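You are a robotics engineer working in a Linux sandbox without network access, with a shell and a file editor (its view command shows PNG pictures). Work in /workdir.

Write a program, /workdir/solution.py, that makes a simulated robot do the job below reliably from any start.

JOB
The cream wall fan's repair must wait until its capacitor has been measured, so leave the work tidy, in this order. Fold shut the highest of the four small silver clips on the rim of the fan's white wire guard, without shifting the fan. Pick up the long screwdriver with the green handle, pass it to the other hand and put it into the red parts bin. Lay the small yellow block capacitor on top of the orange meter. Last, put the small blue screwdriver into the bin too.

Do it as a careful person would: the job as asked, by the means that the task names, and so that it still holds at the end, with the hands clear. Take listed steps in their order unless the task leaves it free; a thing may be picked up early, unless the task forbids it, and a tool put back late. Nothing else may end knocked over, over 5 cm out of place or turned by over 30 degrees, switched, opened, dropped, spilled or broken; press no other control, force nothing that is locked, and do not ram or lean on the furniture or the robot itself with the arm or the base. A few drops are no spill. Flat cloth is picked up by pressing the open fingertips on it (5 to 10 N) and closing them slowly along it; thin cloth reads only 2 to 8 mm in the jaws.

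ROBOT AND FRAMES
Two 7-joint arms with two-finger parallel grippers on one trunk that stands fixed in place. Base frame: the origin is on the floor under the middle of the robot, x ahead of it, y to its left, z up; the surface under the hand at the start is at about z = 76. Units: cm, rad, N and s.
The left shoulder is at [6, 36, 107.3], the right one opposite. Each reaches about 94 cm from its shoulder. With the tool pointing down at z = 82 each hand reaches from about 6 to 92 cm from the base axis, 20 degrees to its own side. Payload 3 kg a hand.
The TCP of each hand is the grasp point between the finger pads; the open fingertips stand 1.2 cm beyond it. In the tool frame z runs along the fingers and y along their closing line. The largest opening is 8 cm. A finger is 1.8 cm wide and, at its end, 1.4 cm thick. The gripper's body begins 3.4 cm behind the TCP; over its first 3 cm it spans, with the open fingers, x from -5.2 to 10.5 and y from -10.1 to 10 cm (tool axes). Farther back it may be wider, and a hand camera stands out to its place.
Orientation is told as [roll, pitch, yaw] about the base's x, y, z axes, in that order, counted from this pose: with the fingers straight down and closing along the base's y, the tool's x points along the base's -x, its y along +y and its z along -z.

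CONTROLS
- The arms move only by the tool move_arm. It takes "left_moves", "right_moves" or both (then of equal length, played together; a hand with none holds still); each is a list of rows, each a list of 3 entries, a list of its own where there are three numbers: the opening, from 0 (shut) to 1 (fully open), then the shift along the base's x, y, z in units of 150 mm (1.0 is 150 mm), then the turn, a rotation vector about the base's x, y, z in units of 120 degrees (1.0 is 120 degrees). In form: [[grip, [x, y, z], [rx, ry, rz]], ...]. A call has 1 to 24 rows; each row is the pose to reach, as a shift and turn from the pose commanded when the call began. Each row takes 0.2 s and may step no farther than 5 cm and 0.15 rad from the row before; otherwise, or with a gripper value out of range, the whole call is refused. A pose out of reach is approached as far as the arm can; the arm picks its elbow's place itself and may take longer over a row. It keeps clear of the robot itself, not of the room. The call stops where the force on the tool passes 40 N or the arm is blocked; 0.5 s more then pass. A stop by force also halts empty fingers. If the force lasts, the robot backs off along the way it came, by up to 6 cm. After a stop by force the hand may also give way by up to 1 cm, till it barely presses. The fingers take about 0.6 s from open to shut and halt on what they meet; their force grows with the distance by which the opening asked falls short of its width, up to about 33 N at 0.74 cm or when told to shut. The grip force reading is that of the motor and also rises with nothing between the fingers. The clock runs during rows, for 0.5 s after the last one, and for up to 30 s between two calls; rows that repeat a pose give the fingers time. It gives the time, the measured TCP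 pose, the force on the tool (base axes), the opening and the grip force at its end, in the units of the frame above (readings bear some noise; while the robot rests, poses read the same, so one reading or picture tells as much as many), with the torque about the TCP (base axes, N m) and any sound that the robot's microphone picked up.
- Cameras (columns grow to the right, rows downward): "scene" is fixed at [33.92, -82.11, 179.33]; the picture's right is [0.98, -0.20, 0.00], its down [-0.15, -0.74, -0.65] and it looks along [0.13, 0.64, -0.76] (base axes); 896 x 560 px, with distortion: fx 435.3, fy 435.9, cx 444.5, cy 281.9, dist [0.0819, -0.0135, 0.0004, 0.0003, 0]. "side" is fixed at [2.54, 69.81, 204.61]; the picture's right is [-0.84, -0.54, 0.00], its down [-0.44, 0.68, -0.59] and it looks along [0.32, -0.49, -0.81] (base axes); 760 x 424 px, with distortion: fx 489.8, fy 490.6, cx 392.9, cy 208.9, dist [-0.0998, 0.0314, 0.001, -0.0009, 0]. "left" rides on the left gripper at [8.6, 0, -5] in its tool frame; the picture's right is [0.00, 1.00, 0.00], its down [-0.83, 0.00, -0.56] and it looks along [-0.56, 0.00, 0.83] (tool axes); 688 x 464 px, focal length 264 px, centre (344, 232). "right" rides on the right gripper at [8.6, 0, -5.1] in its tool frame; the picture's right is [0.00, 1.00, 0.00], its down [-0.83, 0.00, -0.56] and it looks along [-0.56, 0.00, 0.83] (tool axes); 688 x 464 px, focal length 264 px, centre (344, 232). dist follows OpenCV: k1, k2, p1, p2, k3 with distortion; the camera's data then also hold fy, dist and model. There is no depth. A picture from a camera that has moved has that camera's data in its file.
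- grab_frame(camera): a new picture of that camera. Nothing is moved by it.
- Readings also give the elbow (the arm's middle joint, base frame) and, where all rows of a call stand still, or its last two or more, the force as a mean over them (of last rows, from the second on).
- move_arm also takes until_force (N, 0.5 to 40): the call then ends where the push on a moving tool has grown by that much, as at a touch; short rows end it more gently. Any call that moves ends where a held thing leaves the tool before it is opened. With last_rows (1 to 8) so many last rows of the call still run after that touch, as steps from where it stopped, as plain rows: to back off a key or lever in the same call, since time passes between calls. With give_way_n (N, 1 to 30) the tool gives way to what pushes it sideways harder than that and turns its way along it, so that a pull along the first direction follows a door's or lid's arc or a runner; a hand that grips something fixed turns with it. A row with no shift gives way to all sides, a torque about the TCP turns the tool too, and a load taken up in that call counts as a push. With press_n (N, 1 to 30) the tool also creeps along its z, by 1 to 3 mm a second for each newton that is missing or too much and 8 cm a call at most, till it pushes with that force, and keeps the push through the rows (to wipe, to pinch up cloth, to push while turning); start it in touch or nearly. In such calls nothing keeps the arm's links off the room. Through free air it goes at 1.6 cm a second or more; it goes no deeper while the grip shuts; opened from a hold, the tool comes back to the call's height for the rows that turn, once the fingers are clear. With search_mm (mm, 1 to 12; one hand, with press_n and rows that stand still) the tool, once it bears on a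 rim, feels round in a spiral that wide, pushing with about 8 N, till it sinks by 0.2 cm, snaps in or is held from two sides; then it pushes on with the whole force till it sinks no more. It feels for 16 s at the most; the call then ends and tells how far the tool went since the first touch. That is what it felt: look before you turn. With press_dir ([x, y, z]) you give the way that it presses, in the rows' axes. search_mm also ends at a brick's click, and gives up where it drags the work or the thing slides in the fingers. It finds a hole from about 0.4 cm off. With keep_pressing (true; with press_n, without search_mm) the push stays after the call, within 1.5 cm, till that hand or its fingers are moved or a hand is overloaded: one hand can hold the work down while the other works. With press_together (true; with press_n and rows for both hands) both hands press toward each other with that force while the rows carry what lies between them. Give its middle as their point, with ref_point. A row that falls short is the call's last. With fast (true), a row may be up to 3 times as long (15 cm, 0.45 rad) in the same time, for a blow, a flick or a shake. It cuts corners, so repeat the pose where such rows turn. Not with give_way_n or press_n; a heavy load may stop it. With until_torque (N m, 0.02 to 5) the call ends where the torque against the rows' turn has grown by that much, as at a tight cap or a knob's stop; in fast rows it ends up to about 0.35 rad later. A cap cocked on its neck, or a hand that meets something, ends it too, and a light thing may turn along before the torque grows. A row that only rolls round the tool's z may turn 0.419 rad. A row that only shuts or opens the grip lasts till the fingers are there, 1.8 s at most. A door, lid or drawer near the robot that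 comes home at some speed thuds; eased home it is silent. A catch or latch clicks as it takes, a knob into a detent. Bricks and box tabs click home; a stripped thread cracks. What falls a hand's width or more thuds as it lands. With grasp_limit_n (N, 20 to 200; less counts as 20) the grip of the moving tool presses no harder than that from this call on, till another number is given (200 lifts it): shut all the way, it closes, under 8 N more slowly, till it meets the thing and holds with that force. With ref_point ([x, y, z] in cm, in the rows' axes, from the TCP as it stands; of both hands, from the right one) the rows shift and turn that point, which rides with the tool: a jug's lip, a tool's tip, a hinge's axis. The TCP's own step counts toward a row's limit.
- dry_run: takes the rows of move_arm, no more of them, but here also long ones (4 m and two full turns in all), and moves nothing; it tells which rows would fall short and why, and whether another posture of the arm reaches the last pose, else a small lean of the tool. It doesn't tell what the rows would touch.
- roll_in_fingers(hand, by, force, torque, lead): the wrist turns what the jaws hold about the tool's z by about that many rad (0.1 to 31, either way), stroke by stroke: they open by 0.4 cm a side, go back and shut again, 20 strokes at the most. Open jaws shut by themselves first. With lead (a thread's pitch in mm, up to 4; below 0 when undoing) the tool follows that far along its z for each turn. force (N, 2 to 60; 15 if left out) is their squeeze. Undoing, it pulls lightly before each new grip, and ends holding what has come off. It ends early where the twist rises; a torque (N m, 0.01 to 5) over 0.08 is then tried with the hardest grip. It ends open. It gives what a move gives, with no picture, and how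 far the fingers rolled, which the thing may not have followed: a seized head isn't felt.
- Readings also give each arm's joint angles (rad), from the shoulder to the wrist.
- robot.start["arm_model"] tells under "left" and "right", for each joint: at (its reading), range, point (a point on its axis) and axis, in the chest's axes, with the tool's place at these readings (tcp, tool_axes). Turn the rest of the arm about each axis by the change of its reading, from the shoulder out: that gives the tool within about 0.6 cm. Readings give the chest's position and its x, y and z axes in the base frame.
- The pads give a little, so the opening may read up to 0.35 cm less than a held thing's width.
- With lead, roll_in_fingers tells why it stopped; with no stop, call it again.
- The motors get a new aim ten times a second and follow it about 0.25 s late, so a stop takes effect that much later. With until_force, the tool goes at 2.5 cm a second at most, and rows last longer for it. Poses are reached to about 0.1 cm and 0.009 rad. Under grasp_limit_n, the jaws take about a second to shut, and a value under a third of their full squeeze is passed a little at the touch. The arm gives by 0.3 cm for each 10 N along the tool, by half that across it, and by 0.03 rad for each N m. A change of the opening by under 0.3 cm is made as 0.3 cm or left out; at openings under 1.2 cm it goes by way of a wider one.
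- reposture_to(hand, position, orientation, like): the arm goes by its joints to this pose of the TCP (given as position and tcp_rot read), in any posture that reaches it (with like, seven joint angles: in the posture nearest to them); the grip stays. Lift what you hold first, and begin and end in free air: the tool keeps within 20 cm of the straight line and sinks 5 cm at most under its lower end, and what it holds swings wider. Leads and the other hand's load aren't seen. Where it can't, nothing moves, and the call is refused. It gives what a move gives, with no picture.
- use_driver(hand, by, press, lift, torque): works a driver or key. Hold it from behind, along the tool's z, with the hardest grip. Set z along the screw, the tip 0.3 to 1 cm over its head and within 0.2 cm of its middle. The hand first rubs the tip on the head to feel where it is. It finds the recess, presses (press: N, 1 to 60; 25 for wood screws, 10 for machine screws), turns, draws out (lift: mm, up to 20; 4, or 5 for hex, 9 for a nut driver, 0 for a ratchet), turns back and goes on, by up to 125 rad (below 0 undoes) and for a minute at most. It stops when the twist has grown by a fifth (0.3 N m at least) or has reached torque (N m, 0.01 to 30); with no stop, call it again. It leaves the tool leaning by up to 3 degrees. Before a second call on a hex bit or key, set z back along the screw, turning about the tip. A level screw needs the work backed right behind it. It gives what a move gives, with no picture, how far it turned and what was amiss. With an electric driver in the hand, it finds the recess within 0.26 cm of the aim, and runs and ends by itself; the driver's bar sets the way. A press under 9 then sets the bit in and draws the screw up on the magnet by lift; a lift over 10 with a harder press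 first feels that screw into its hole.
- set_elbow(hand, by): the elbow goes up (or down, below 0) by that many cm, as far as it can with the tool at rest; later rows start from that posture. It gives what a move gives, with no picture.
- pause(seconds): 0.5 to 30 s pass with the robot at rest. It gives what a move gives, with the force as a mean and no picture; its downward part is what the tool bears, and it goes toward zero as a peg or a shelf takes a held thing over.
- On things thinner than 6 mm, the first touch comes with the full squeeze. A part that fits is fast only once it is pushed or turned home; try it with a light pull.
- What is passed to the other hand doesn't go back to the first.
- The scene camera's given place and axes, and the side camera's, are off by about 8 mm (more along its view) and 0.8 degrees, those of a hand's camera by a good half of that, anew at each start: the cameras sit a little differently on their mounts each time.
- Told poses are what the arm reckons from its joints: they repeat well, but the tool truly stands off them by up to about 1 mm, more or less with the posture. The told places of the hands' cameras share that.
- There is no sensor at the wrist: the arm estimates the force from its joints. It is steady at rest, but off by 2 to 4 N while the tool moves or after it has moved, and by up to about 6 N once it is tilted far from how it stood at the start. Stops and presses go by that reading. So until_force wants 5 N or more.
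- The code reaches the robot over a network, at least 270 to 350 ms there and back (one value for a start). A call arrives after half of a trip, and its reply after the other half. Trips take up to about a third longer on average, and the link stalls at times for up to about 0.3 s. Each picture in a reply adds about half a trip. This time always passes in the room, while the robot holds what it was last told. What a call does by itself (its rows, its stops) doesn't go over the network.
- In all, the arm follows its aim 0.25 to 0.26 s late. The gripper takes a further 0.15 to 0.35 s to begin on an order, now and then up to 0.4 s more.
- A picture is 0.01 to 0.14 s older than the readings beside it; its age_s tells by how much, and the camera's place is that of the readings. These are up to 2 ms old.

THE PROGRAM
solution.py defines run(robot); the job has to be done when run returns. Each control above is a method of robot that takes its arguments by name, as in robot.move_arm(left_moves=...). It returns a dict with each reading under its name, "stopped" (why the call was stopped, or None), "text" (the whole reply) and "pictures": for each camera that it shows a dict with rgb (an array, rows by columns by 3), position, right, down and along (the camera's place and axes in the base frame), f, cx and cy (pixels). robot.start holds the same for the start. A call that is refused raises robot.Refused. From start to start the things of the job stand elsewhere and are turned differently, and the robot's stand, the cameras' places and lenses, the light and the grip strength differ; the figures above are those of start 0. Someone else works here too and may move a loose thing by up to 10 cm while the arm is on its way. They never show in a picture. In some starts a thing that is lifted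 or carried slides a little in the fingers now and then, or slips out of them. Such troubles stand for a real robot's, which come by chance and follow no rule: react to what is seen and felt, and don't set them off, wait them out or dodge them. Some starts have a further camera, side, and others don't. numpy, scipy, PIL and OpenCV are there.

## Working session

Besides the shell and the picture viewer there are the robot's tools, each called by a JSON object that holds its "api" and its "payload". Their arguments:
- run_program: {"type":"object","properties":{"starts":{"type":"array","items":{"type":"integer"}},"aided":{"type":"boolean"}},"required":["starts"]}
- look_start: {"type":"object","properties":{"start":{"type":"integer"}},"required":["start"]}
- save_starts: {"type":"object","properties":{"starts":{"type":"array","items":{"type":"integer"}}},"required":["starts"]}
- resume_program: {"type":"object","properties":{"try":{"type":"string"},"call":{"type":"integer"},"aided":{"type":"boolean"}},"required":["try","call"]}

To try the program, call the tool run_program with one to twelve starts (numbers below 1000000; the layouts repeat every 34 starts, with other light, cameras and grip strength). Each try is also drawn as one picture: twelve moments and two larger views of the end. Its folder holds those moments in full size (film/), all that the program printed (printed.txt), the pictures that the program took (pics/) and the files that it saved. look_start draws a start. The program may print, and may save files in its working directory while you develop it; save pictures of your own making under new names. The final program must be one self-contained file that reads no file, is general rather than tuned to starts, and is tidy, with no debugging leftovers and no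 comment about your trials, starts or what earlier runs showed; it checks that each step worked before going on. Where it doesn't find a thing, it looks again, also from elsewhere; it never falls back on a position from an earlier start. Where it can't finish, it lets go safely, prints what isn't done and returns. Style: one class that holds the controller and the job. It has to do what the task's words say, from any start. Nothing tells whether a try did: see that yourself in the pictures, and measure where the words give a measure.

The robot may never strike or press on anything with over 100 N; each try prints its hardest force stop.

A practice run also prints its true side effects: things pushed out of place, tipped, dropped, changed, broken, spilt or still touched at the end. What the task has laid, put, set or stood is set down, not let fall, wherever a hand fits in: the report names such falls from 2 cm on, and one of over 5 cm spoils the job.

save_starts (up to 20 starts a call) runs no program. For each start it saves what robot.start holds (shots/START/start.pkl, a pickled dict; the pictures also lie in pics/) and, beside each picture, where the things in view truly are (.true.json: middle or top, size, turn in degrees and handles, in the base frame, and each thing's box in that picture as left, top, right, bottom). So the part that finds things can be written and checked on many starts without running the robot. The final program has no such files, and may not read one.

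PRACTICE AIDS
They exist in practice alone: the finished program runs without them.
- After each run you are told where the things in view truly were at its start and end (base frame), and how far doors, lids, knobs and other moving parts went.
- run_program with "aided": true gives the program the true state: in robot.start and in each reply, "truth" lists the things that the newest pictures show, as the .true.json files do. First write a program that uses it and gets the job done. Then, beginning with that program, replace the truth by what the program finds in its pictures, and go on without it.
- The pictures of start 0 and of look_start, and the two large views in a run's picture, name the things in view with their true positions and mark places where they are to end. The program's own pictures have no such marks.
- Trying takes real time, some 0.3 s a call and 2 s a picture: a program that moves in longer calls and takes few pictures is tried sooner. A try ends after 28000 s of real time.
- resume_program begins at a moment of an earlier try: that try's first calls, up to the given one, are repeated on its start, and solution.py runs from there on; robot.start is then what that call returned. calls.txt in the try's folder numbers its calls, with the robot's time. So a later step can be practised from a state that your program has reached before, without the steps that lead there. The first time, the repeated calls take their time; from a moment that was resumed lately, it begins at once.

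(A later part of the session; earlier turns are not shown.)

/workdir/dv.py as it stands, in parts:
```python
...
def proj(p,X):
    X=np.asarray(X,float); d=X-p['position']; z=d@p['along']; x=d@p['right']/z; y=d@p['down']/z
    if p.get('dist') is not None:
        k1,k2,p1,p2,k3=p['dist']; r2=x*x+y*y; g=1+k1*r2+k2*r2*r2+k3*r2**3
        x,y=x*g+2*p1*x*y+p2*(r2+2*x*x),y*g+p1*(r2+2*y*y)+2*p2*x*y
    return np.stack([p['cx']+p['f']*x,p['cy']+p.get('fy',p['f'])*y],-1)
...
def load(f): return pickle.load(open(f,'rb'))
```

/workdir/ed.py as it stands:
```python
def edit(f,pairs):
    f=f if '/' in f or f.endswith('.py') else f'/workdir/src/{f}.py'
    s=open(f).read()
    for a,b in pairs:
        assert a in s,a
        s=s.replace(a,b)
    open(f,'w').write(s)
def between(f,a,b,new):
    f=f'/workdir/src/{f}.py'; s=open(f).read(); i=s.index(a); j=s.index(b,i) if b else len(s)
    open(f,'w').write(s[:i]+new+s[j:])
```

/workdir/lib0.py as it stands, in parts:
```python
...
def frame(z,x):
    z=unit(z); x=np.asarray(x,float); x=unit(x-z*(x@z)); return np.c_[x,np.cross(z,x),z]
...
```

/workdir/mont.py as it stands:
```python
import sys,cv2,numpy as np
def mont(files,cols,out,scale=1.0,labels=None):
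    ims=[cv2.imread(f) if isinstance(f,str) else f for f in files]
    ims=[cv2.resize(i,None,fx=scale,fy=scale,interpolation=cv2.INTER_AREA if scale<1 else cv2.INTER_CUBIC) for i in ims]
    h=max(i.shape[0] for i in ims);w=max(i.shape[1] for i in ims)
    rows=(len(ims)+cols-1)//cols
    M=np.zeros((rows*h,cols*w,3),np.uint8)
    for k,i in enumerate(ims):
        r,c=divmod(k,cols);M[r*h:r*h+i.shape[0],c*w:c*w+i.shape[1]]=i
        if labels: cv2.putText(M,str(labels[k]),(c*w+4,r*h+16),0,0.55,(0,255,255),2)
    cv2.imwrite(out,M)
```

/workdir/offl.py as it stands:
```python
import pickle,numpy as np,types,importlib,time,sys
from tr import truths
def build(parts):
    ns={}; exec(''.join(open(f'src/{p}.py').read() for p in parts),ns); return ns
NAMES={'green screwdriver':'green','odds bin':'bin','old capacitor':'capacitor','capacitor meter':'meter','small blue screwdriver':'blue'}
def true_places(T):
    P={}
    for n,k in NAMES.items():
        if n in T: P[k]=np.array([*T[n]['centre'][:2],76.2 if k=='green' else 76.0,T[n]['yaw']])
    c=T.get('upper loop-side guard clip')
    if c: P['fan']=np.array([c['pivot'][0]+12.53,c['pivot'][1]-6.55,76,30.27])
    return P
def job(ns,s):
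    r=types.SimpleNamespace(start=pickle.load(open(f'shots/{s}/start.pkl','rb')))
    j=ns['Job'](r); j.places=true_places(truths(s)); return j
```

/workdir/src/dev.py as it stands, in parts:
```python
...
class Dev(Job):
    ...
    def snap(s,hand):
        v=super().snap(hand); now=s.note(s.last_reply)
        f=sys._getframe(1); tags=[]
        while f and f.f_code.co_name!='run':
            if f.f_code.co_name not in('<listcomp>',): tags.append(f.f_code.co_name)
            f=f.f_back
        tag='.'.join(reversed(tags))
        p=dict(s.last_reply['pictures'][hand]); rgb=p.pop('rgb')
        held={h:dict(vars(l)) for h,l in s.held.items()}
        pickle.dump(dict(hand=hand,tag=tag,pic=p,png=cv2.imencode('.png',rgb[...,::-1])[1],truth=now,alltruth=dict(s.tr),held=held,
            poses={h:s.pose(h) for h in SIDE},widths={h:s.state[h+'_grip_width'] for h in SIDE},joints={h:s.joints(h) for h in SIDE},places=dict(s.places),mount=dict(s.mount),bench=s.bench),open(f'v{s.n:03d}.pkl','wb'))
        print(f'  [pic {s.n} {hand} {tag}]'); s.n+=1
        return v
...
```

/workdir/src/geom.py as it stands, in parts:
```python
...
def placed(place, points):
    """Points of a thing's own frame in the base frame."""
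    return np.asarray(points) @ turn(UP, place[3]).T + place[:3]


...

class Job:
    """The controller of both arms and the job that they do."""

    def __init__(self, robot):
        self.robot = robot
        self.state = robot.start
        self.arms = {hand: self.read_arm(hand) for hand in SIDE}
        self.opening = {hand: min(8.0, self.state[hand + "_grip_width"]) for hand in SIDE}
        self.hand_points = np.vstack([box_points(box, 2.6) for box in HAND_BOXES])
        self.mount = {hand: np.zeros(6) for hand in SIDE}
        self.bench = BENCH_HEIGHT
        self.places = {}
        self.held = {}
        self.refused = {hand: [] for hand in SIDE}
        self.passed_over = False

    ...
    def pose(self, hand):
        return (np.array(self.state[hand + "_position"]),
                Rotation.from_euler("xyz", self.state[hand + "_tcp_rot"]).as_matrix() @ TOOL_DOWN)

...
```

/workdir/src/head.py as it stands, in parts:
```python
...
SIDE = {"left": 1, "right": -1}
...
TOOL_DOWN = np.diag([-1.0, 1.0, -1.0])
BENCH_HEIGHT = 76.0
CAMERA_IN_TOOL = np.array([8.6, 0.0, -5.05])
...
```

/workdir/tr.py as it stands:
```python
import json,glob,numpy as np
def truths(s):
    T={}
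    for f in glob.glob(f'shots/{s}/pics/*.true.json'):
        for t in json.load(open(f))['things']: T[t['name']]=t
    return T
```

```bash
cd /workdir && cat > vl.py <<'EOF'
import pickle,cv2,glob,numpy as np
from mont import mont
def vload(run,k):
    d=pickle.load(open(f'/workdir/runs/{run}/v{k:03d}.pkl','rb')); d['bgr']=cv2.imdecode(d['png'],1); d['pic']['rgb']=d['bgr'][...,::-1].copy(); return d
def count(run): return len(glob.glob(f'/workdir/runs/{run}/v*.pkl'))
def show(run,ks,cols=4,scale=0.6,out='v/a.png'):
    D=[vload(run,k) for k in ks]; mont([d['bgr'] for d in D],cols,out,scale,[f"{k} {d['hand'][0]} {d['tag'][-28:]}" for k,d in zip(ks,D)])
if __name__=='__main__':
    import sys
    run=sys.argv[1]; ks=eval(sys.argv[2]); show(run,list(ks),int(sys.argv[3]) if len(sys.argv)>3 else 4,float(sys.argv[4]) if len(sys.argv)>4 else 0.6)
EOF
python3 vl.py 010_start0 "range(12)" 3 0.8; cp v/a.png v/a1.png; grep pic runs/010_start0/printed.txt | cut -c1-80
```

```text
  [pic 0 left survey]
  [pic 1 right survey]
  [pic 2 right survey.look_at]
  [pic 3 right survey.look_at]
  [pic 4 right survey.look_at]
  [pic 5 right survey.look_at]
  [pic 6 right survey.look_at]
  [pic 7 left survey.look_at]
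  [pic 8 left survey.look_at]
  [pic 9 left survey.look_at]
  [pic 10 left survey.look_at]
  [pic 11 left survey.look_at]
  [pic 12 left shut_clip.look_at]
  [pic 13 left shut_clip.look_at]
  [pic 14 left shut_clip.look_at]
  [pic 15 left shut_clip.look_at]
  [pic 16 left shut_clip]
  [pic 17 left shut_clip]
  [pic 18 left shut_clip]
  91 pick/m r [30.0, -78.0, 124.0] F[1.0, 1.0, 1.0] w8.0 g0 q[-1.1, -0.2, 0.0, 1
  [pic 19 right stow_green.pick.find.look_at]
  [pic 20 right stow_green.pick.still_there]
  101 pick/m r [77.6, -31.4, 81.1] F[3.0, 1.0, 1.0] w5.5 g0 q[-0.2, 0.8, 0.2, 1.
  103 pick/m r [77.5, -31.4, 78.0] F[3.0, 1.0, 1.0] w5.5 g0 q[-0.2, 0.9, 0.2, 1.
  [pic 21 right stow_green.pick.still_there]
  106 pick/m r [77.5, -31.4, 78.0] F[2.0, 1.0, 1.0] w2.34 g33 q[-0.2, 0.9, 0.2, 
  107 pick/m r [77.6, -31.4, 81.0] F[3.0, 2.0, 2.0] w2.34 g33 q[-0.2, 0.8, 0.2, 
  109 pick/m r [77.5, -31.4, 92.0] F[1.0, 1.0, 2.0] w2.34 g32 q[-0.4, 0.6, 0.4, 
  [pic 22 right stow_green.hand_over.check_load]
  [pic 23 right stow_green.hand_over.check_load]
  [pic 24 left stow_green.hand_over.check_load]
  [pic 25 left stow_green.hand_over]
  [pic 26 left stow_green.put.check_load]
  [pic 27 left stow_green.put.still_there]
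  [pic 28 left stow_green.put.still_there]
  [pic 29 left stow_green.confirm.look_at]
  196 pick/m r [30.0, -78.0, 124.0] F[1.0, 2.0, 0.0] w7.96 g0 q[-1.0, -0.2, -0.0
  [pic 30 right <lambda>.bring.pick.find.look_at]
  [pic 31 right <lambda>.bring.pick.still_there]
  210 pick/m r [45.1, 2.4, 80.8] F[-0.0, 2.0, 3.0] w4.45 g0 q[0.8, 0.5, -0.0, 2.
  212 pick/m r [45.2, 2.2, 77.7] F[0.0, 1.0, 1.0] w4.45 g0 q[0.8, 0.5, -0.0, 2.2
  [pic 32 right <lambda>.bring.pick.still_there]
  214 pick/m r [45.2, 2.3, 91.7] F[0.0, 2.0, -1.0] w4.45 g0 q[0.7, 0.2, 0.0, 2.2
  216 pick/m r [45.2, 2.3, 91.8] F[0.0, 0.0, -0.0] w7.96 g0 q[0.7, 0.2, 0.0, 2.2
  [pic 33 right <lambda>.bring.pick.still_there]
  [pic 34 right <lambda>.bring.pick.still_there]
  223 pick/m r [53.0, 7.5, 80.7] F[1.0, 0.0, 1.0] w4.45 g0 q[0.7, 0.7, 0.0, 1.9,
  225 pick/m r [53.0, 7.5, 77.8] F[1.0, 1.0, 0.0] w4.45 g0 q[0.7, 0.7, 0.0, 1.8,
  [pic 35 right <lambda>.bring.pick.still_there]
  228 pick/m r [53.0, 7.5, 77.8] F[1.0, 1.0, 0.0] w1.91 g33 q[0.7, 0.7, 0.0, 1.8
  229 pick/m r [53.0, 7.4, 80.7] F[2.0, 2.0, 2.0] w1.91 g33 q[0.7, 0.7, 0.0, 1.8
  231 pick/m r [52.9, 7.6, 91.8] F[1.0, 0.0, 1.0] w1.91 g33 q[0.7, 0.5, 0.0, 1.9
  [pic 36 right <lambda>.bring.put.check_load]
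  [pic 37 right <lambda>.bring.put.still_there]
  [pic 38 right <lambda>.bring.put.still_there]
  [pic 39 right <lambda>.bring.confirm.look_at]
  265 pick/m r [30.0, -78.0, 124.0] F[1.0, 2.0, -0.0] w8.0 g0 q[-1.0, -0.2, -0.0
  [pic 40 right <lambda>.bring.pick.find.look_at]
  [pic 41 right <lambda>.bring.pick.still_there]
  275 pick/m r [45.5, -56.2, 80.6] F[2.0, 1.0, 1.0] w4.6 g0 q[-0.4, 0.3, -0.1, 2
  278 pick/m r [45.4, -56.3, 77.5] F[0.0, 2.0, 1.0] w4.6 g0 q[-0.4, 0.4, -0.1, 2
  [pic 42 right <lambda>.bring.pick.still_there]
  280 pick/m r [45.4, -56.3, 77.6] F[0.0, 2.0, 1.0] w1.52 g33 q[-0.4, 0.4, -0.1,
  282 pick/m r [45.4, -56.3, 80.6] F[2.0, 2.0, 2.0] w1.52 g33 q[-0.4, 0.3, -0.1,
  283 pick/m r [45.4, -56.2, 91.6] F[3.0, 1.0, 0.0] w1.52 g33 q[-0.4, -0.0, -0.0
  [pic 43 right <lambda>.bring.put.check_load]
  [pic 44 right <lambda>.bring.put.still_there]
  [pic 45 right <lambda>.bring.put.still_there]
  [pic 46 right <lambda>.bring.confirm.look_at]
```

View /workdir/v/a1.png

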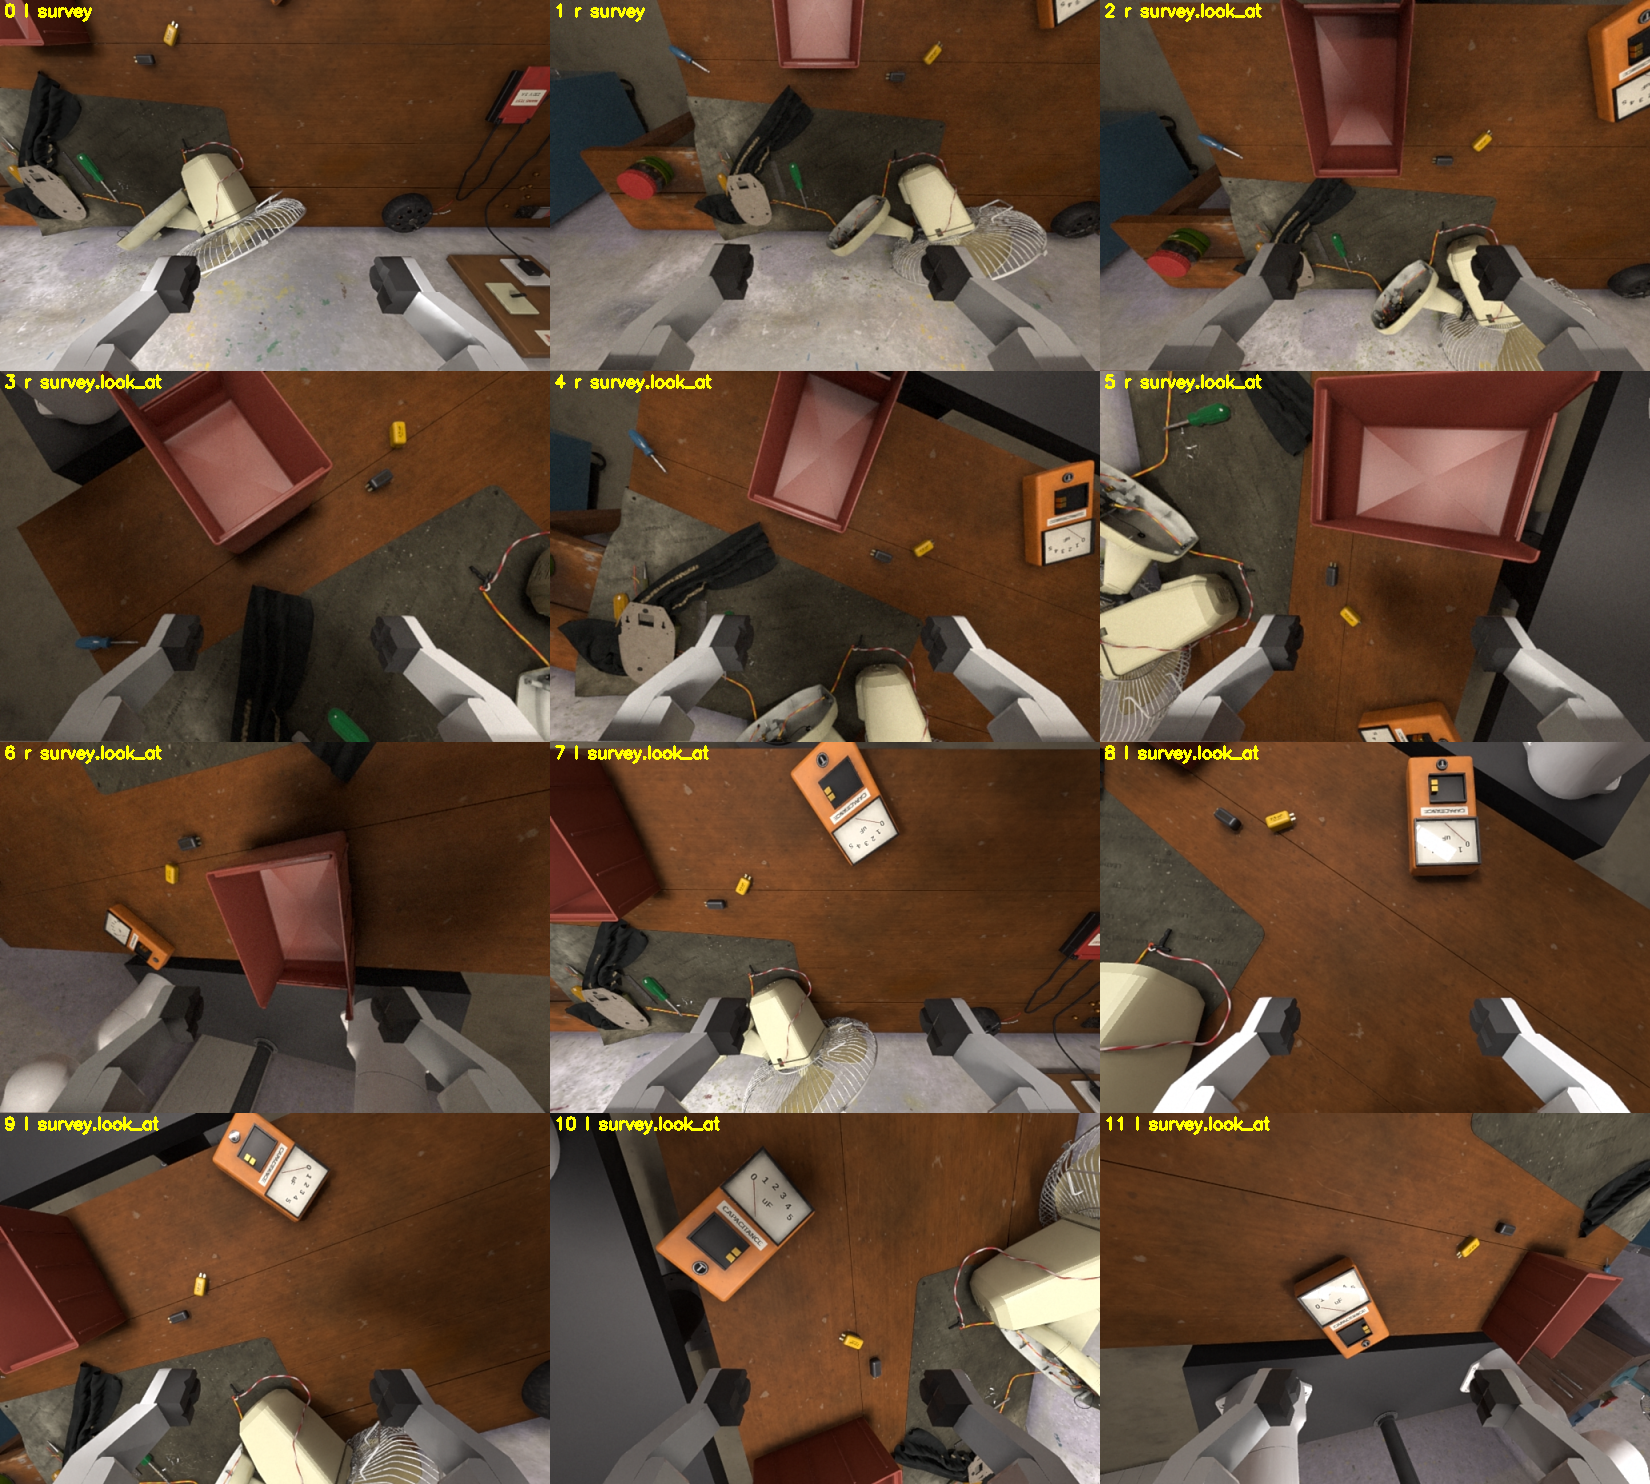

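```bash
cd /workdir && python3 vl.py 010_start0 "[12,13,14,15,16,17,18,19,20,21,22,23,24,25,26,28,29,30,31,35,36,38,39,41,42,43,45,46]" 4 0.62
```

```text
(no output)
```

View /workdir/v/a.png

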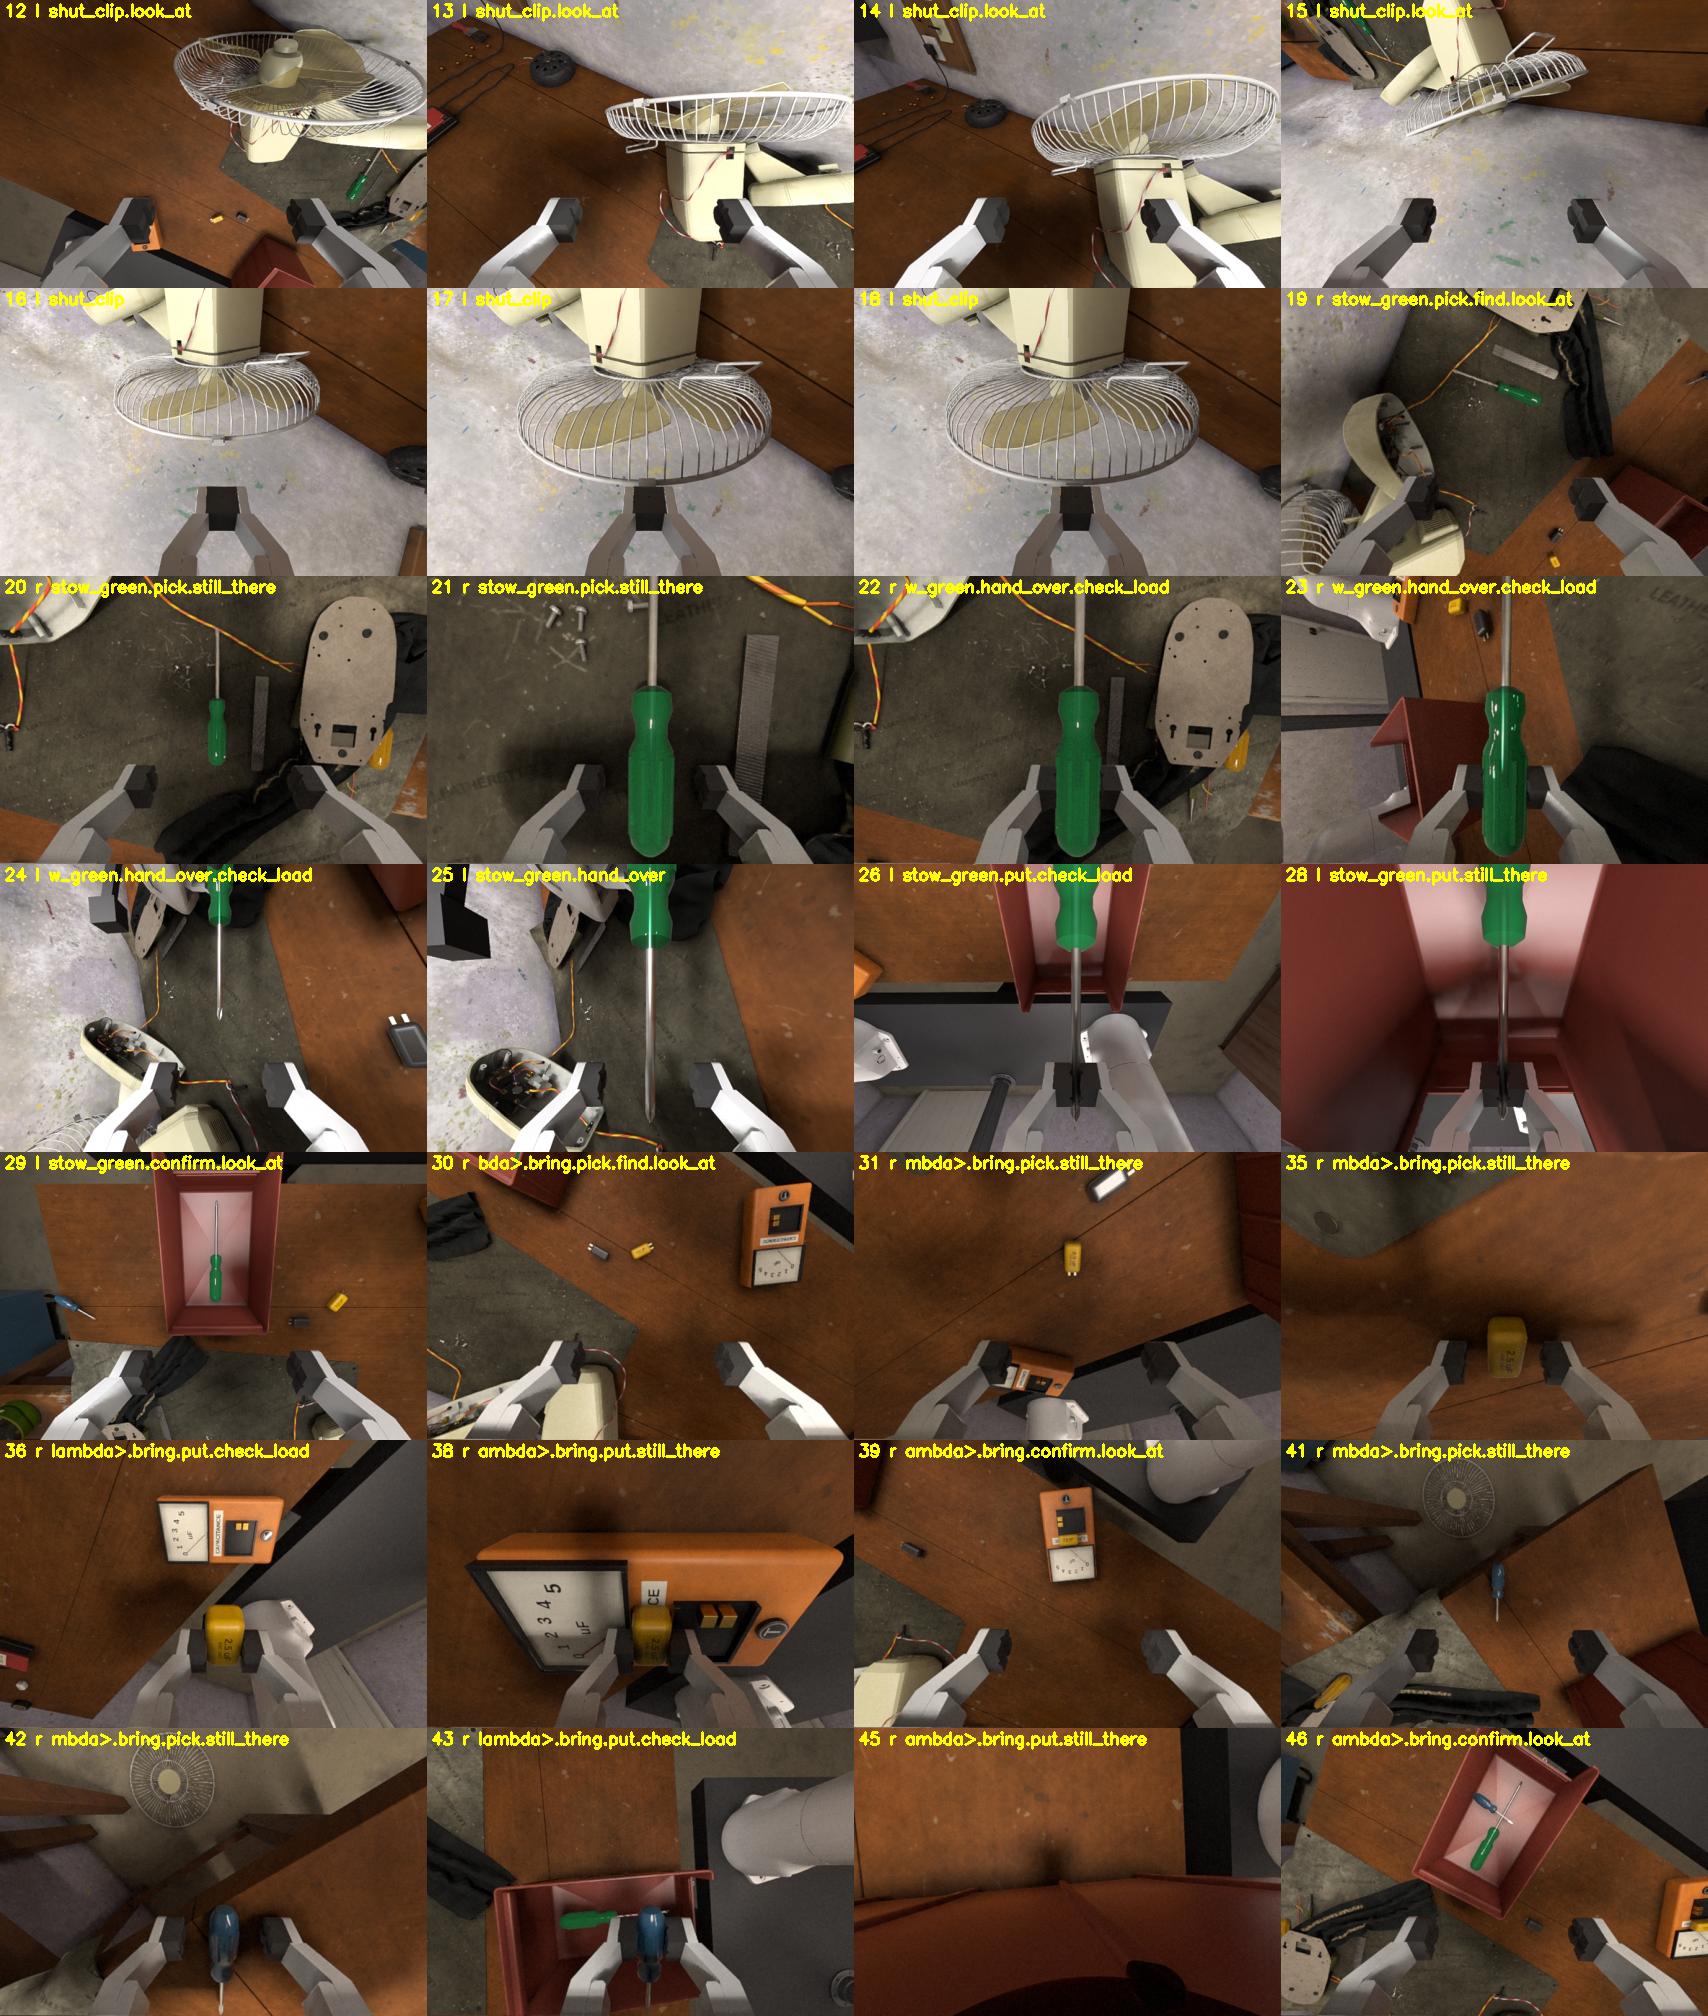

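```bash
cd /workdir && cat dv.py | head -30; python3 - <<'EOF'
from vl import *
d=vload('010_start0',7); print(d['pic'].keys()); 
for k,t in d['alltruth'].items(): print(k,t)
EOF
python3 -c "import matplotlib; print(matplotlib.__version__)"
```

```text
import pickle,numpy as np,cv2,json,glob
from mont import mont
def proj(p,X):
    X=np.asarray(X,float); d=X-p['position']; z=d@p['along']; x=d@p['right']/z; y=d@p['down']/z
    if p.get('dist') is not None:
        k1,k2,p1,p2,k3=p['dist']; r2=x*x+y*y; g=1+k1*r2+k2*r2*r2+k3*r2**3
        x,y=x*g+2*p1*x*y+p2*(r2+2*x*x),y*g+p1*(r2+2*y*y)+2*p2*x*y
    return np.stack([p['cx']+p['f']*x,p['cy']+p.get('fy',p['f'])*y],-1)
def crop(p,X,half=30,s=8,marks=(),lines=()):
    u=proj(p,X); im=p['rgb'][...,::-1]
    x0,y0=int(u[0])-half,int(u[1])-half
    im=cv2.copyMakeBorder(im,500,500,500,500,cv2.BORDER_CONSTANT)[y0+500:y0+500+2*half,x0+500:x0+500+2*half]
    im=cv2.resize(im,None,fx=s,fy=s,interpolation=cv2.INTER_CUBIC)
    f=lambda M:tuple(int(v) for v in (proj(p,M)-[x0,y0]+0.5)*s)
    for M,c in marks: cv2.circle(im,f(M),3,c,-1)
    for A,Bb,c in lines: cv2.line(im,f(A),f(Bb),c,1)
    return im
def load(f): return pickle.load(open(f,'rb'))
dict_keys(['position', 'right', 'down', 'along', 'f', 'cx', 'cy', 'age_s', 'rgb'])
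fan {'name': 'upper loop-side guard clip', 'centre': [78.3, 22.6, 106.0], 'handles': [[78.0, 22.7, 106.2]], 'moves': 'turns', 'axis': [0.11, -0.83, 0.54], 'pivot': [79.0, 22.5, 105.7], 'now': 80.0, 'shut_open': [0.0, 80.0]}
green {'name': 'green screwdriver', 'centre': [83.2, -30.3, 77.4], 'size': [18.8, 2.4, 2.4], 'yaw': 11.0, 'tilt': 0, 'foot_top_z': [76.2, 78.6]}
bin {'name': 'odds bin', 'centre': [35.5, -23.6, 82.2], 'size': [15.0, 23.5, 12.5], 'yaw': -90.0, 'tilt': 0, 'foot_top_z': [76.0, 88.5], 'handles': [[24.0, -23.7, 82.5]]}
capacitor {'name': 'old capacitor', 'centre': [45.2, 2.3, 76.9], 'size': [4.5, 2.0, 1.8], 'yaw': 146.0, 'tilt': 0, 'foot_top_z': [76.0, 77.8]}
meter {'name': 'capacitor meter', 'centre': [30.5, 23.3, 78.3], 'size': [10.0, 18.0, 4.6], 'yaw': -54.0, 'tilt': 0, 'foot_top_z': [76.0, 80.6]}
blue {'name': 'small blue screwdriver', 'centre': [47.1, -53.8, 76.8], 'size': [8.8, 1.6, 1.6], 'yaw': 56.0, 'tilt': 0, 'foot_top_z': [76.0, 77.6]}
new black capacitor {'name': 'new black capacitor', 'centre': [50.0, -5.4, 76.9], 'size': [4.5, 2.0, 1.8], 'yaw': -90.0, 'tilt': 0, 'foot_top_z': [76.0, 77.8]}
flat file {'name': 'flat file', 'centre': [80.5, -37.2, 76.4], 'size': [14.0, 1.9, 0.4], 'yaw': 9.0, 'tilt': 0, 'foot_top_z': [76.2, 76.6]}
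drift punch {'name': 'drift punch', 'centre': [73.0, -50.9, 76.8], 'size': [9.0, 1.1, 1.1], 'yaw': -168.0, 'tilt': 0, 'foot_top_z': [76.2, 77.3]}
long black cloth {'name': 'long black cloth', 'centre': [80.8, -46.9, 77.3], 'corners': [[99.0, -53.4, 76.5], [59.2, -25.3, 76.7], [52.1, -31.4, 76.1], [92.8, -69.3, 76.0]], 'top_z': 79.6, 'own_corners': [[86.2, -55.9, 76.5], [92.8, -69.3, 76.0], [59.2, -26.2, 76.2], [52.1, -31.4, 76.1]], 'lies_open': 0.48}
red wire offcut {'name': 'red wire offcut', 'centre': [74.4, -53.4, 76.3], 'corners': [[78.2, -52.4, 76.3], [78.2, -52.4, 76.3], [70.6, -54.1, 76.3], [70.6, -54.1, 76.3]], 'top_z': 76.3}
taped splice {'name': 'taped splice', 'centre': [71.4, -0.7, 76.5], 'size': [3.1, 4.2, 0.7], 'yaw': -90.0, 'tilt': 0, 'foot_top_z': [76.1, 76.9]}
yellow swing lead {'name': 'yellow swing lead', 'centre': [79.7, -2.7, 77.3], 'corners': [[85.1, -3.4, 79.2], [73.6, -2.3, 76.5], [73.6, -2.3, 76.5], [85.2, -3.7, 79.4]], 'top_z': 79.4}
twisted wires in the base {'name': 'twisted wires in the base', 'centre': [89.1, -9.5, 82.7], 'corners': [[91.5, -12.9, 86.9], [85.9, -4.8, 80.2], [85.9, -4.8, 80.2], [91.5, -12.9, 86.9]], 'top_z': 86.9}
pliers handle {'name': 'pliers handle', 'centre': [88.8, -43.6, 77.0], 'moves': 'turns', 'axis': [0.0, 0.02, -1.0], 'pivot': [93.8, -45.4, 76.2], 'now': 0.2, 'shut_open': [0.0, 32.0]}
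yellow screwdriver {'name': 'yellow screwdriver', 'centre': [87.6, -53.7, 77.3], 'size': [19.8, 2.2, 2.2], 'yaw': 9.0, 'tilt': 0, 'foot_top_z': [76.2, 78.4]}
meter test key {'name': 'meter test key', 'centre': [24.7, 19.0, 79.8], 'handles': [[24.7, 19.0, 79.9]], 'moves': 'slides', 'axis': [0.0, 0.0, -1.0], 'now': -0.0, 'shut_open': [0.0, 0.2]}Traceback (most recent call last):
  File "<string>", line 1, in <module>
    import matplotlib; print(matplotlib.__version__)
    ^^^^^^^^^^^^^^^^^
ModuleNotFoundError: No module named 'matplotlib'
```

```bash
cd /workdir && cat > col.py <<'EOF'
from vl import *
from dv import proj
from offl import *
ns=build(['head','geom']); placed=ns['placed']
RUNS=['010_start%d'%s for s in (0,2,4,6,7,15,19,29)]+['008_start1']
def pl(t): return np.array([*t['centre'][:2],76.0,t['yaw']])
SAMP={'capacitor':[[-0.4,0,1.2],[-0.8,0.3,1.2]],'green':[[-6,0,1.6],[-7,0,1.6]],'blue':[[-3,0,1.0]],'meter':[[3.5,-3,3.6],[-3.3,-7.3,3.6],[3.3,-7.3,3.6]],
 'bin':[[x,y,z] for x in(-5,0,5) for y in(-7,0,7) for z in (3,9)]}
COL={'capacitor':(0,255,255),'green':(0,255,0),'blue':(255,100,0),'meter':(0,140,255),'bin':(0,0,255),'table':(160,160,160)}
ims=[]
for run in RUNS:
  for hand in('right','left'):
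    I=np.zeros((300,300,3),'u1')
    for a in range(-2,3): cv2.line(I,(int(100+a*90),0),(int(100+a*90),300),(50,50,50)); cv2.line(I,(0,int(80-a*90)),(300,int(80-a*90)),(50,50,50))
    def put(c,col,r=2):
        c=c+4.; u,v=np.log(c[0]/c[1]),np.log(c[2]/c[1]); cv2.circle(I,(int(100+u*90),int(80-v*90)),r,col,-1)
    for k in range(12):
        d=vload(run,k)
        if d['hand']!=hand: continue
        im=cv2.GaussianBlur(d['pic']['rgb'],(0,0),1).astype(float)
        for _ in range(150): put(im[np.random.randint(280),np.random.randint(688)],(110,110,110),0)
        for n,P in SAMP.items():
            if n not in d['truth']: continue
            for u in proj(d['pic'],placed(pl(d['truth'][n]),P)):
                if 5<u[0]<683 and 5<u[1]<285: put(im[int(u[1]),int(u[0])],COL[n],1)
        put(im[420,130],(255,255,255),1); put(im[420,560],(255,255,255),1)
    cv2.putText(I,run[4:]+hand[0],(2,295),0,0.5,(255,255,255)); ims.append(I)
mont(ims,6,'v/a.png')
EOF
python3 col.py
```

```text
(no output)
```

View /workdir/v/a.png

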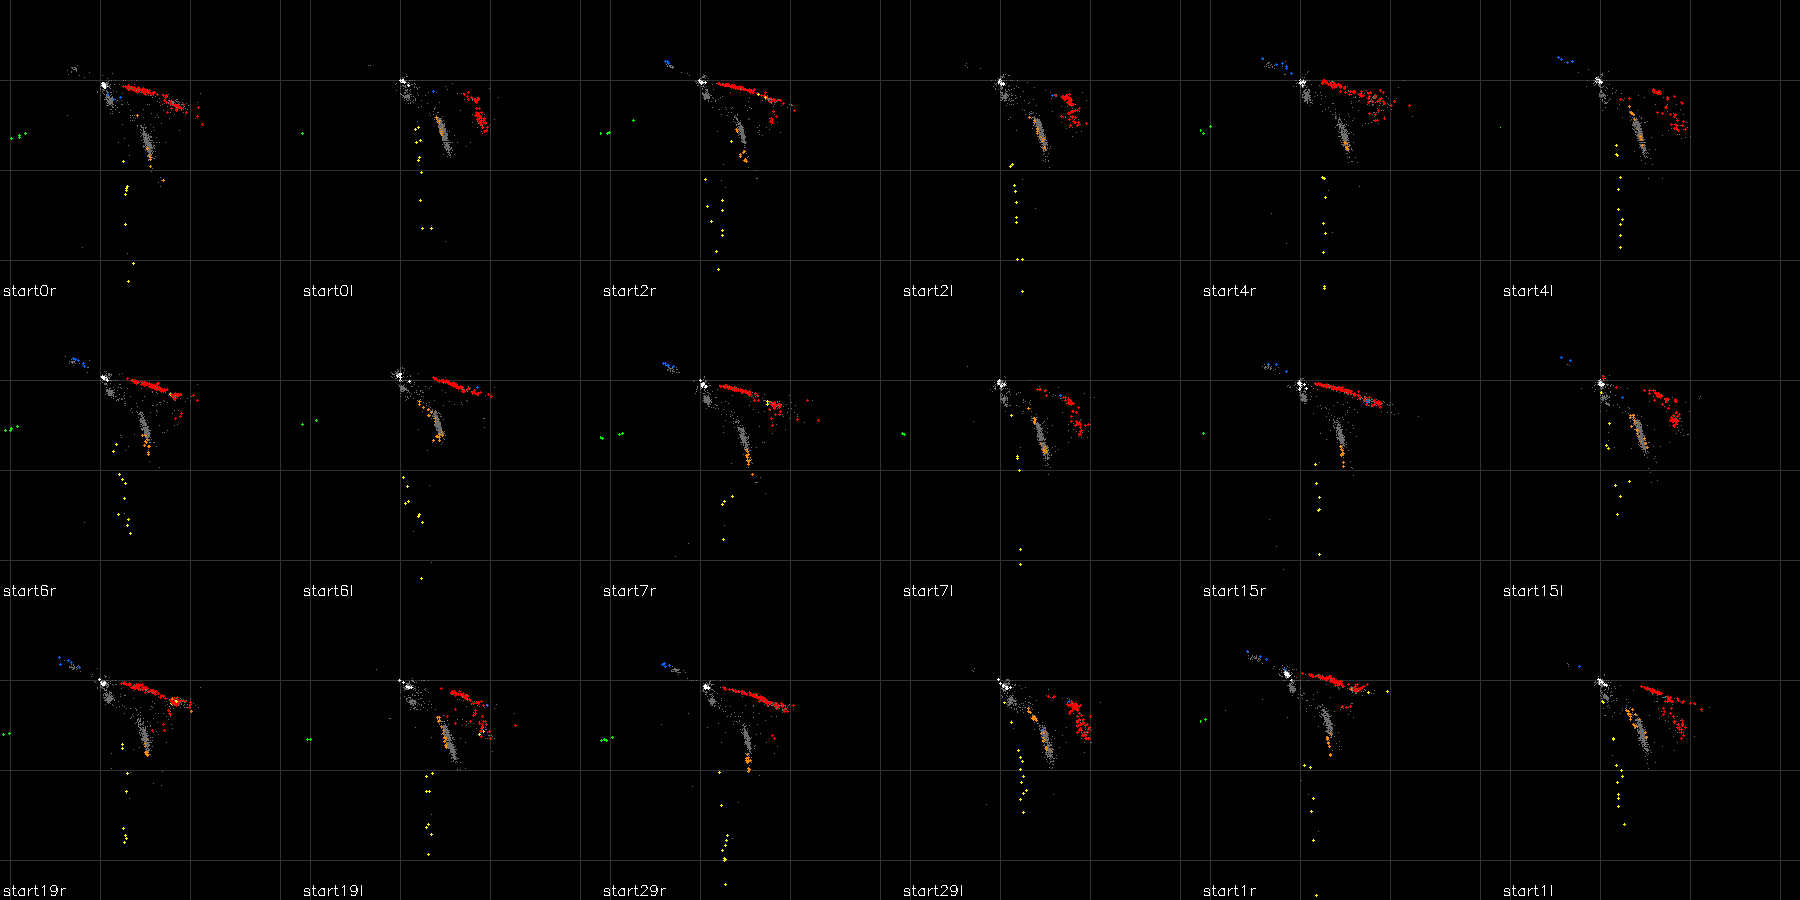

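```bash
cd /workdir && cat > src/cam.py <<'EOF'

    # ---- the hand cameras

    def snap(self, hand):
        """Take a picture. Its clear pixels are those that the hand's own fingers leave free."""
        picture = self.robot.grab_frame(camera=hand)["pictures"][hand]
        axes = np.column_stack([picture[key] for key in ("right", "down", "along")])
        view = SimpleNamespace(hand=hand, rgb=cv2.GaussianBlur(np.float32(picture["rgb"]), (0, 0), 0.7),
                               origin=np.array(picture["position"]), axes=Rotation.from_matrix(axes).as_matrix(),
                               focal=picture["f"], centre=np.array([picture["cx"], picture["cy"]]))
        p, rot = self.pose(hand)
        fingers = finger_hulls(self.state[hand + "_grip_width"]) @ rot.T + p
        view.clear = self.draw(view, fingers, [1] * len(fingers)) == 0
        return view

    def camera(self, view):
        """Where the camera truly was and how it was turned."""
        shift, twist = self.mount[view.hand].reshape(2, 3)
        return view.origin + view.axes @ shift, view.axes @ cv2.Rodrigues(twist)[0]

    def project(self, view, points):
        origin, axes = self.camera(view)
        local = (points - origin) @ axes
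        return view.centre + view.focal * local[..., :2] / np.maximum(local[..., 2:], 0.5)

    def cast(self, view, pixels, height):
        """The points at a height that some pixels show."""
        origin, axes = self.camera(view)
        rays = (pixels - view.centre) / view.focal @ axes[:, :2].T + axes[:, 2]
        return origin + rays * (height - origin[2]) / np.minimum(rays[..., 2:], -0.01)

    def sample(self, view, image, points):
        """An image's values where points show in it, and zero outside of it."""
        pixels = np.float32(self.project(view, points))
        return cv2.remap(np.float32(image), pixels[..., 0], pixels[..., 1], cv2.INTER_LINEAR)

    def draw(self, view, hulls, paints):
        """Paint convex bodies, given by their corners, over one another with values from -1 to 1."""
        canvas = np.full(view.rgb.shape[:2], 128, np.uint8)
        for corners, paint in zip(self.project(view, hulls), paints):
            outline = cv2.convexHull(np.int32(16 * corners))
            cv2.fillConvexPoly(canvas, outline, int(128 + 127 * paint), cv2.LINE_AA, 4)
        return (np.float32(canvas) - 128) / 127

    def match_grain(self, views, middle, reach):
        """Pairs of pixels that show the same spot of the bench, as (view, view, pixel, pixel)."""
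        cell, half = 0.08, 14
        ticks = np.arange(-22, 22, cell)
        grid = middle + ticks[:, None] * X + ticks[:, None, None] * Y
        flats, seen = [], []
        for view in views:
            flat = self.sample(view, np.log(view.rgb.sum(2) + 10), grid)
            flats.append(cv2.GaussianBlur(flat, (0, 0), 0.7) - cv2.GaussianBlur(flat, (0, 0), 6))
            seen.append(cv2.erode(np.uint8(self.sample(view, view.clear, grid)), np.ones((41, 41)), borderValue=0))
        pairs = []
        for a, b in combinations(range(len(views)), 2):
            corners = cv2.goodFeaturesToTrack(flats[a], 150, 0.001, half, mask=seen[a] & seen[b], blockSize=7)
            for u, v in [] if corners is None else corners[:, 0]:
                fits = cv2.matchTemplate(cv2.getRectSubPix(flats[b], (2 * (half + reach) + 1,) * 2, (u, v)),
                                         cv2.getRectSubPix(flats[a], (2 * half + 1,) * 2, (u, v)),
                                         cv2.TM_CCOEFF_NORMED)
                _, best, _, (i, j) = cv2.minMaxLoc(fits)
                if best > 0.75 and 0 < min(i, j) and max(i, j) < 2 * reach:
                    low, high = fits[[j, j - 1], [i - 1, i]], fits[[j, j + 1], [i + 1, i]]
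                    shift = np.array([i, j]) - reach + (low - high) / (2 * (low + high - 2 * best) - 1e-9)
                    spot = grid[int(v), int(u)]
                    pairs.append([a, b, *self.project(views[a], spot),
                                  *self.project(views[b], spot + cell * np.append(shift, 0))])
        return np.reshape(pairs, (-1, 6))

    def calibrate(self, hand, views, middle):
        """Find how the camera sits on the hand, from the bench's grain, and its tint, from the grey fingers."""
        def mismatch(mount):
            self.mount[hand] = mount
            gaps = np.zeros((len(pairs), 3))
            for (index, view), (end, sign) in product(enumerate(views), enumerate((1, -1))):
                rows = pairs[:, end] == index
                gaps[rows] += sign * self.cast(view, pairs[rows, 2 + 2 * end:4 + 2 * end], BENCH)
            return np.append(gaps[:, :2], mount * [0.03, 0.03, 0.03, 2, 2, 2])

        for reach in (18, 5):
            pairs = self.match_grain(views, middle, reach)
            self.mount[hand] = least_squares(mismatch, self.mount[hand], loss="cauchy", f_scale=0.06).x
            self.info = len(pairs), np.median(np.abs(mismatch(self.mount[hand])))
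        greys = np.vstack([view.rgb[~view.clear] for view in views])
        greys = greys[(greys.min(1) > 0.65 * greys.max(1)) & (greys.min(1) > 60) & (greys.max(1) < 245)]
        self.tint[hand] = np.median(greys / greys[:, 1:2], axis=0) if len(greys) else np.ones(3)
EOF
python3 - <<'EOF'
import re
from ed import *
edit('head',[("BENCH_HEIGHT = 76.0","BENCH = 76.0")])
edit('geom',[("        self.bench = BENCH_HEIGHT\n","        self.tint = {hand: np.ones(3) for hand in SIDE}\n"),
('''class Job:''','''def finger_hulls(opening):
    """The fingers and their links as the hand's camera sees them: convex bodies in the tool frame."""
    levels = ((1.3, 1.0, 0, 1.6), (-1.0, 1.0, 0, 2.0), (-3.4, 1.3, 0.2, 3.6), (-5.0, 1.6, 0.2, 5.5))
    return np.array([[(x, side * (opening / 2 + out), z) for z, half, *outs in levels[k:k + 2]
                      for x in (-half, half) for out in outs] for side in (-1, 1) for k in range(3)])


class Job:''')])
for p in ('geom','motion','steps'):
    s=open(f'/workdir/src/{p}.py').read().replace('self.bench','BENCH'); open(f'/workdir/src/{p}.py','w').write(s)
edit('dev',[(",bench=s.bench","")])
EOF
cat > vo.py <<'EOF'
# offline vision harness
from vl import *
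from offl import build
import types,time,os,sys
from scipy.spatial.transform import Rotation as Rot
PARTS=['head','geom','motion','cam']+(['vis'] if os.path.exists('/workdir/src/vis.py') else [])+['steps']
ns=build(PARTS); globals().update({k:v for k,v in ns.items() if not k.startswith('__') and k!='run'})
RUNS=['010_start%d'%s for s in (0,2,4,6,7,15,19,29)]+['008_start1']
def mkjob(run=None):
    r=types.SimpleNamespace(start=pickle.load(open('/workdir/shots/0/start.pkl','rb')))
    j=ns['Job'](r); j.state=dict(j.state)
    if run and os.path.exists(f'/workdir/runs/{run}/cal.pkl'): j.mount,j.tint=pickle.load(open(f'/workdir/runs/{run}/cal.pkl','rb'))
    elif run:
        d=vload(run,count(run)-1)
        if 'tint' in d: j.mount,j.tint=d['mount'],d['tint']
    return j
def view(j,run,k):
    d=vload(run,k)
    for h in('left','right'):
        p,R=d['poses'][h]; j.state[h+'_position']=p; j.state[h+'_tcp_rot']=Rot.from_matrix(R@TOOL_DOWN).as_euler('xyz'); j.state[h+'_grip_width']=d['widths'][h]; j.state[h+'_joint angles']=d['joints'][h][0]
    j.held={h:types.SimpleNamespace(**l) for h,l in d['held'].items()}
    j.robot.grab_frame=lambda camera:{'pictures':{camera:d['pic']}}
    v=j.snap(d['hand']); v.d=d; return v
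def tplace(k,t):
    if k=='fan': return np.array([t['pivot'][0]+12.53,t['pivot'][1]-6.55,76,30.27])
    return np.array([*t['centre'][:2],t['foot_top_z'][0],t['yaw']])
def over(v,canvas):
    im=v.d['bgr'].copy()
    for s,c in((1,(0,255,0)),(-1,(255,0,255))):
        cs,_=cv2.findContours(np.uint8(s*canvas>0.5),cv2.RETR_LIST,cv2.CHAIN_APPROX_NONE); cv2.drawContours(im,cs,-1,c,1)
    return im
EOF
cat > t5.py <<'EOF'
from vo import *
for run in RUNS:
    j=mkjob(); t=time.time()
    for h,ks in(('right',range(2,7)),('left',range(7,12))):
        j.calibrate(h,[view(j,run,k) for k in ks],np.array([43,20.*SIDE[h],76]))
        print(run,h,j.mount[h][:3].round(2),np.degrees(j.mount[h][3:]).round(2),j.tint[h].round(2),j.info[0],round(j.info[1],3),round(time.time()-t,1))
    pickle.dump((j.mount,j.tint),open(f'runs/{run}/cal.pkl','wb'))
j=mkjob(); V=[view(j,'010_start0',k) for k in(8,16,21,22,26,36)]
mont([over(v,1.*~v.clear) for v in V],3,'v/a.png',0.8)
EOF
python3 t5.py
```

```text
010_start0 right [-0.64  0.49  0.34] [-0.41  0.3  -0.29] [1.06 1.   0.93] 342 0.062 4.5
010_start0 left [-0.47  0.02  0.55] [-0.14  0.15 -0.55] [1.05 1.   0.98] 840 0.037 9.1
010_start2 right [ 0.59 -0.2   0.18] [ 0.06  0.16 -0.17] [1.02 1.   0.97] 454 0.035 4.1
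010_start2 left [ 0.21  0.07 -0.35] [-0.16 -0.14 -0.05] [1.02 1.   0.97] 532 0.037 8.1
010_start4 right [-0.16  0.37 -0.92] [ 0.51  0.   -0.43] [1.04 1.   0.98] 421 0.064 3.8
010_start4 left [ 0.03  0.11 -0.05] [-0.25  0.3   0.17] [0.99 1.   0.99] 907 0.04 7.8
010_start6 right [ 0.07 -0.23  1.03] [-0.56 -0.2  -0.38] [1.06 1.   1.01] 517 0.025 3.9
010_start6 left [-0.11  0.44 -0.02] [-0.08 -0.07 -0.3 ] [1.   1.   1.05] 475 0.031 7.7
010_start7 right [ 0.87 -0.16 -0.1 ] [-0.05 -0.04  0.44] [1.04 1.   0.94] 743 0.059 3.9
010_start7 left [-0.03 -0.13 -0.13] [-0.06  0.76 -0.03] [1.01 1.   0.95] 797 0.04 7.8
010_start15 right [ 0.19  0.3  -0.14] [-0.59 -0.02  0.07] [1.   1.   0.96] 367 0.052 3.8
010_start15 left [ 0.44  0.2  -0.18] [-0.27  0.44  0.4 ] [1.02 1.   0.96] 856 0.033 7.7
010_start19 right [ 0.12  0.09 -0.01] [ 0.53 -0.   -0.24] [1.05 1.   0.96] 552 0.053 4.0
010_start19 left [-0.39 -0.23 -0.38] [ 0.3   0.09 -0.18] [1.11 1.   0.93] 894 0.049 8.0
010_start29 right [ 0.08  0.15 -0.05] [-0.03  0.2   0.28] [1.07 1.   0.92] 318 0.04 3.7
010_start29 left [-0.28 -0.23 -0.52] [ 0.16  0.26 -0.09] [1.08 1.   0.92] 233 0.047 7.5
008_start1 right [-0.46 -0.45  0.19] [ 0.21  0.12 -0.02] [0.88 1.   1.05] 498 0.031 3.8
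008_start1 left [-0.23 -0.22  0.73] [ 0.05  0.1  -0.09] [1.02 1.   0.96] 646 0.04 7.7
```

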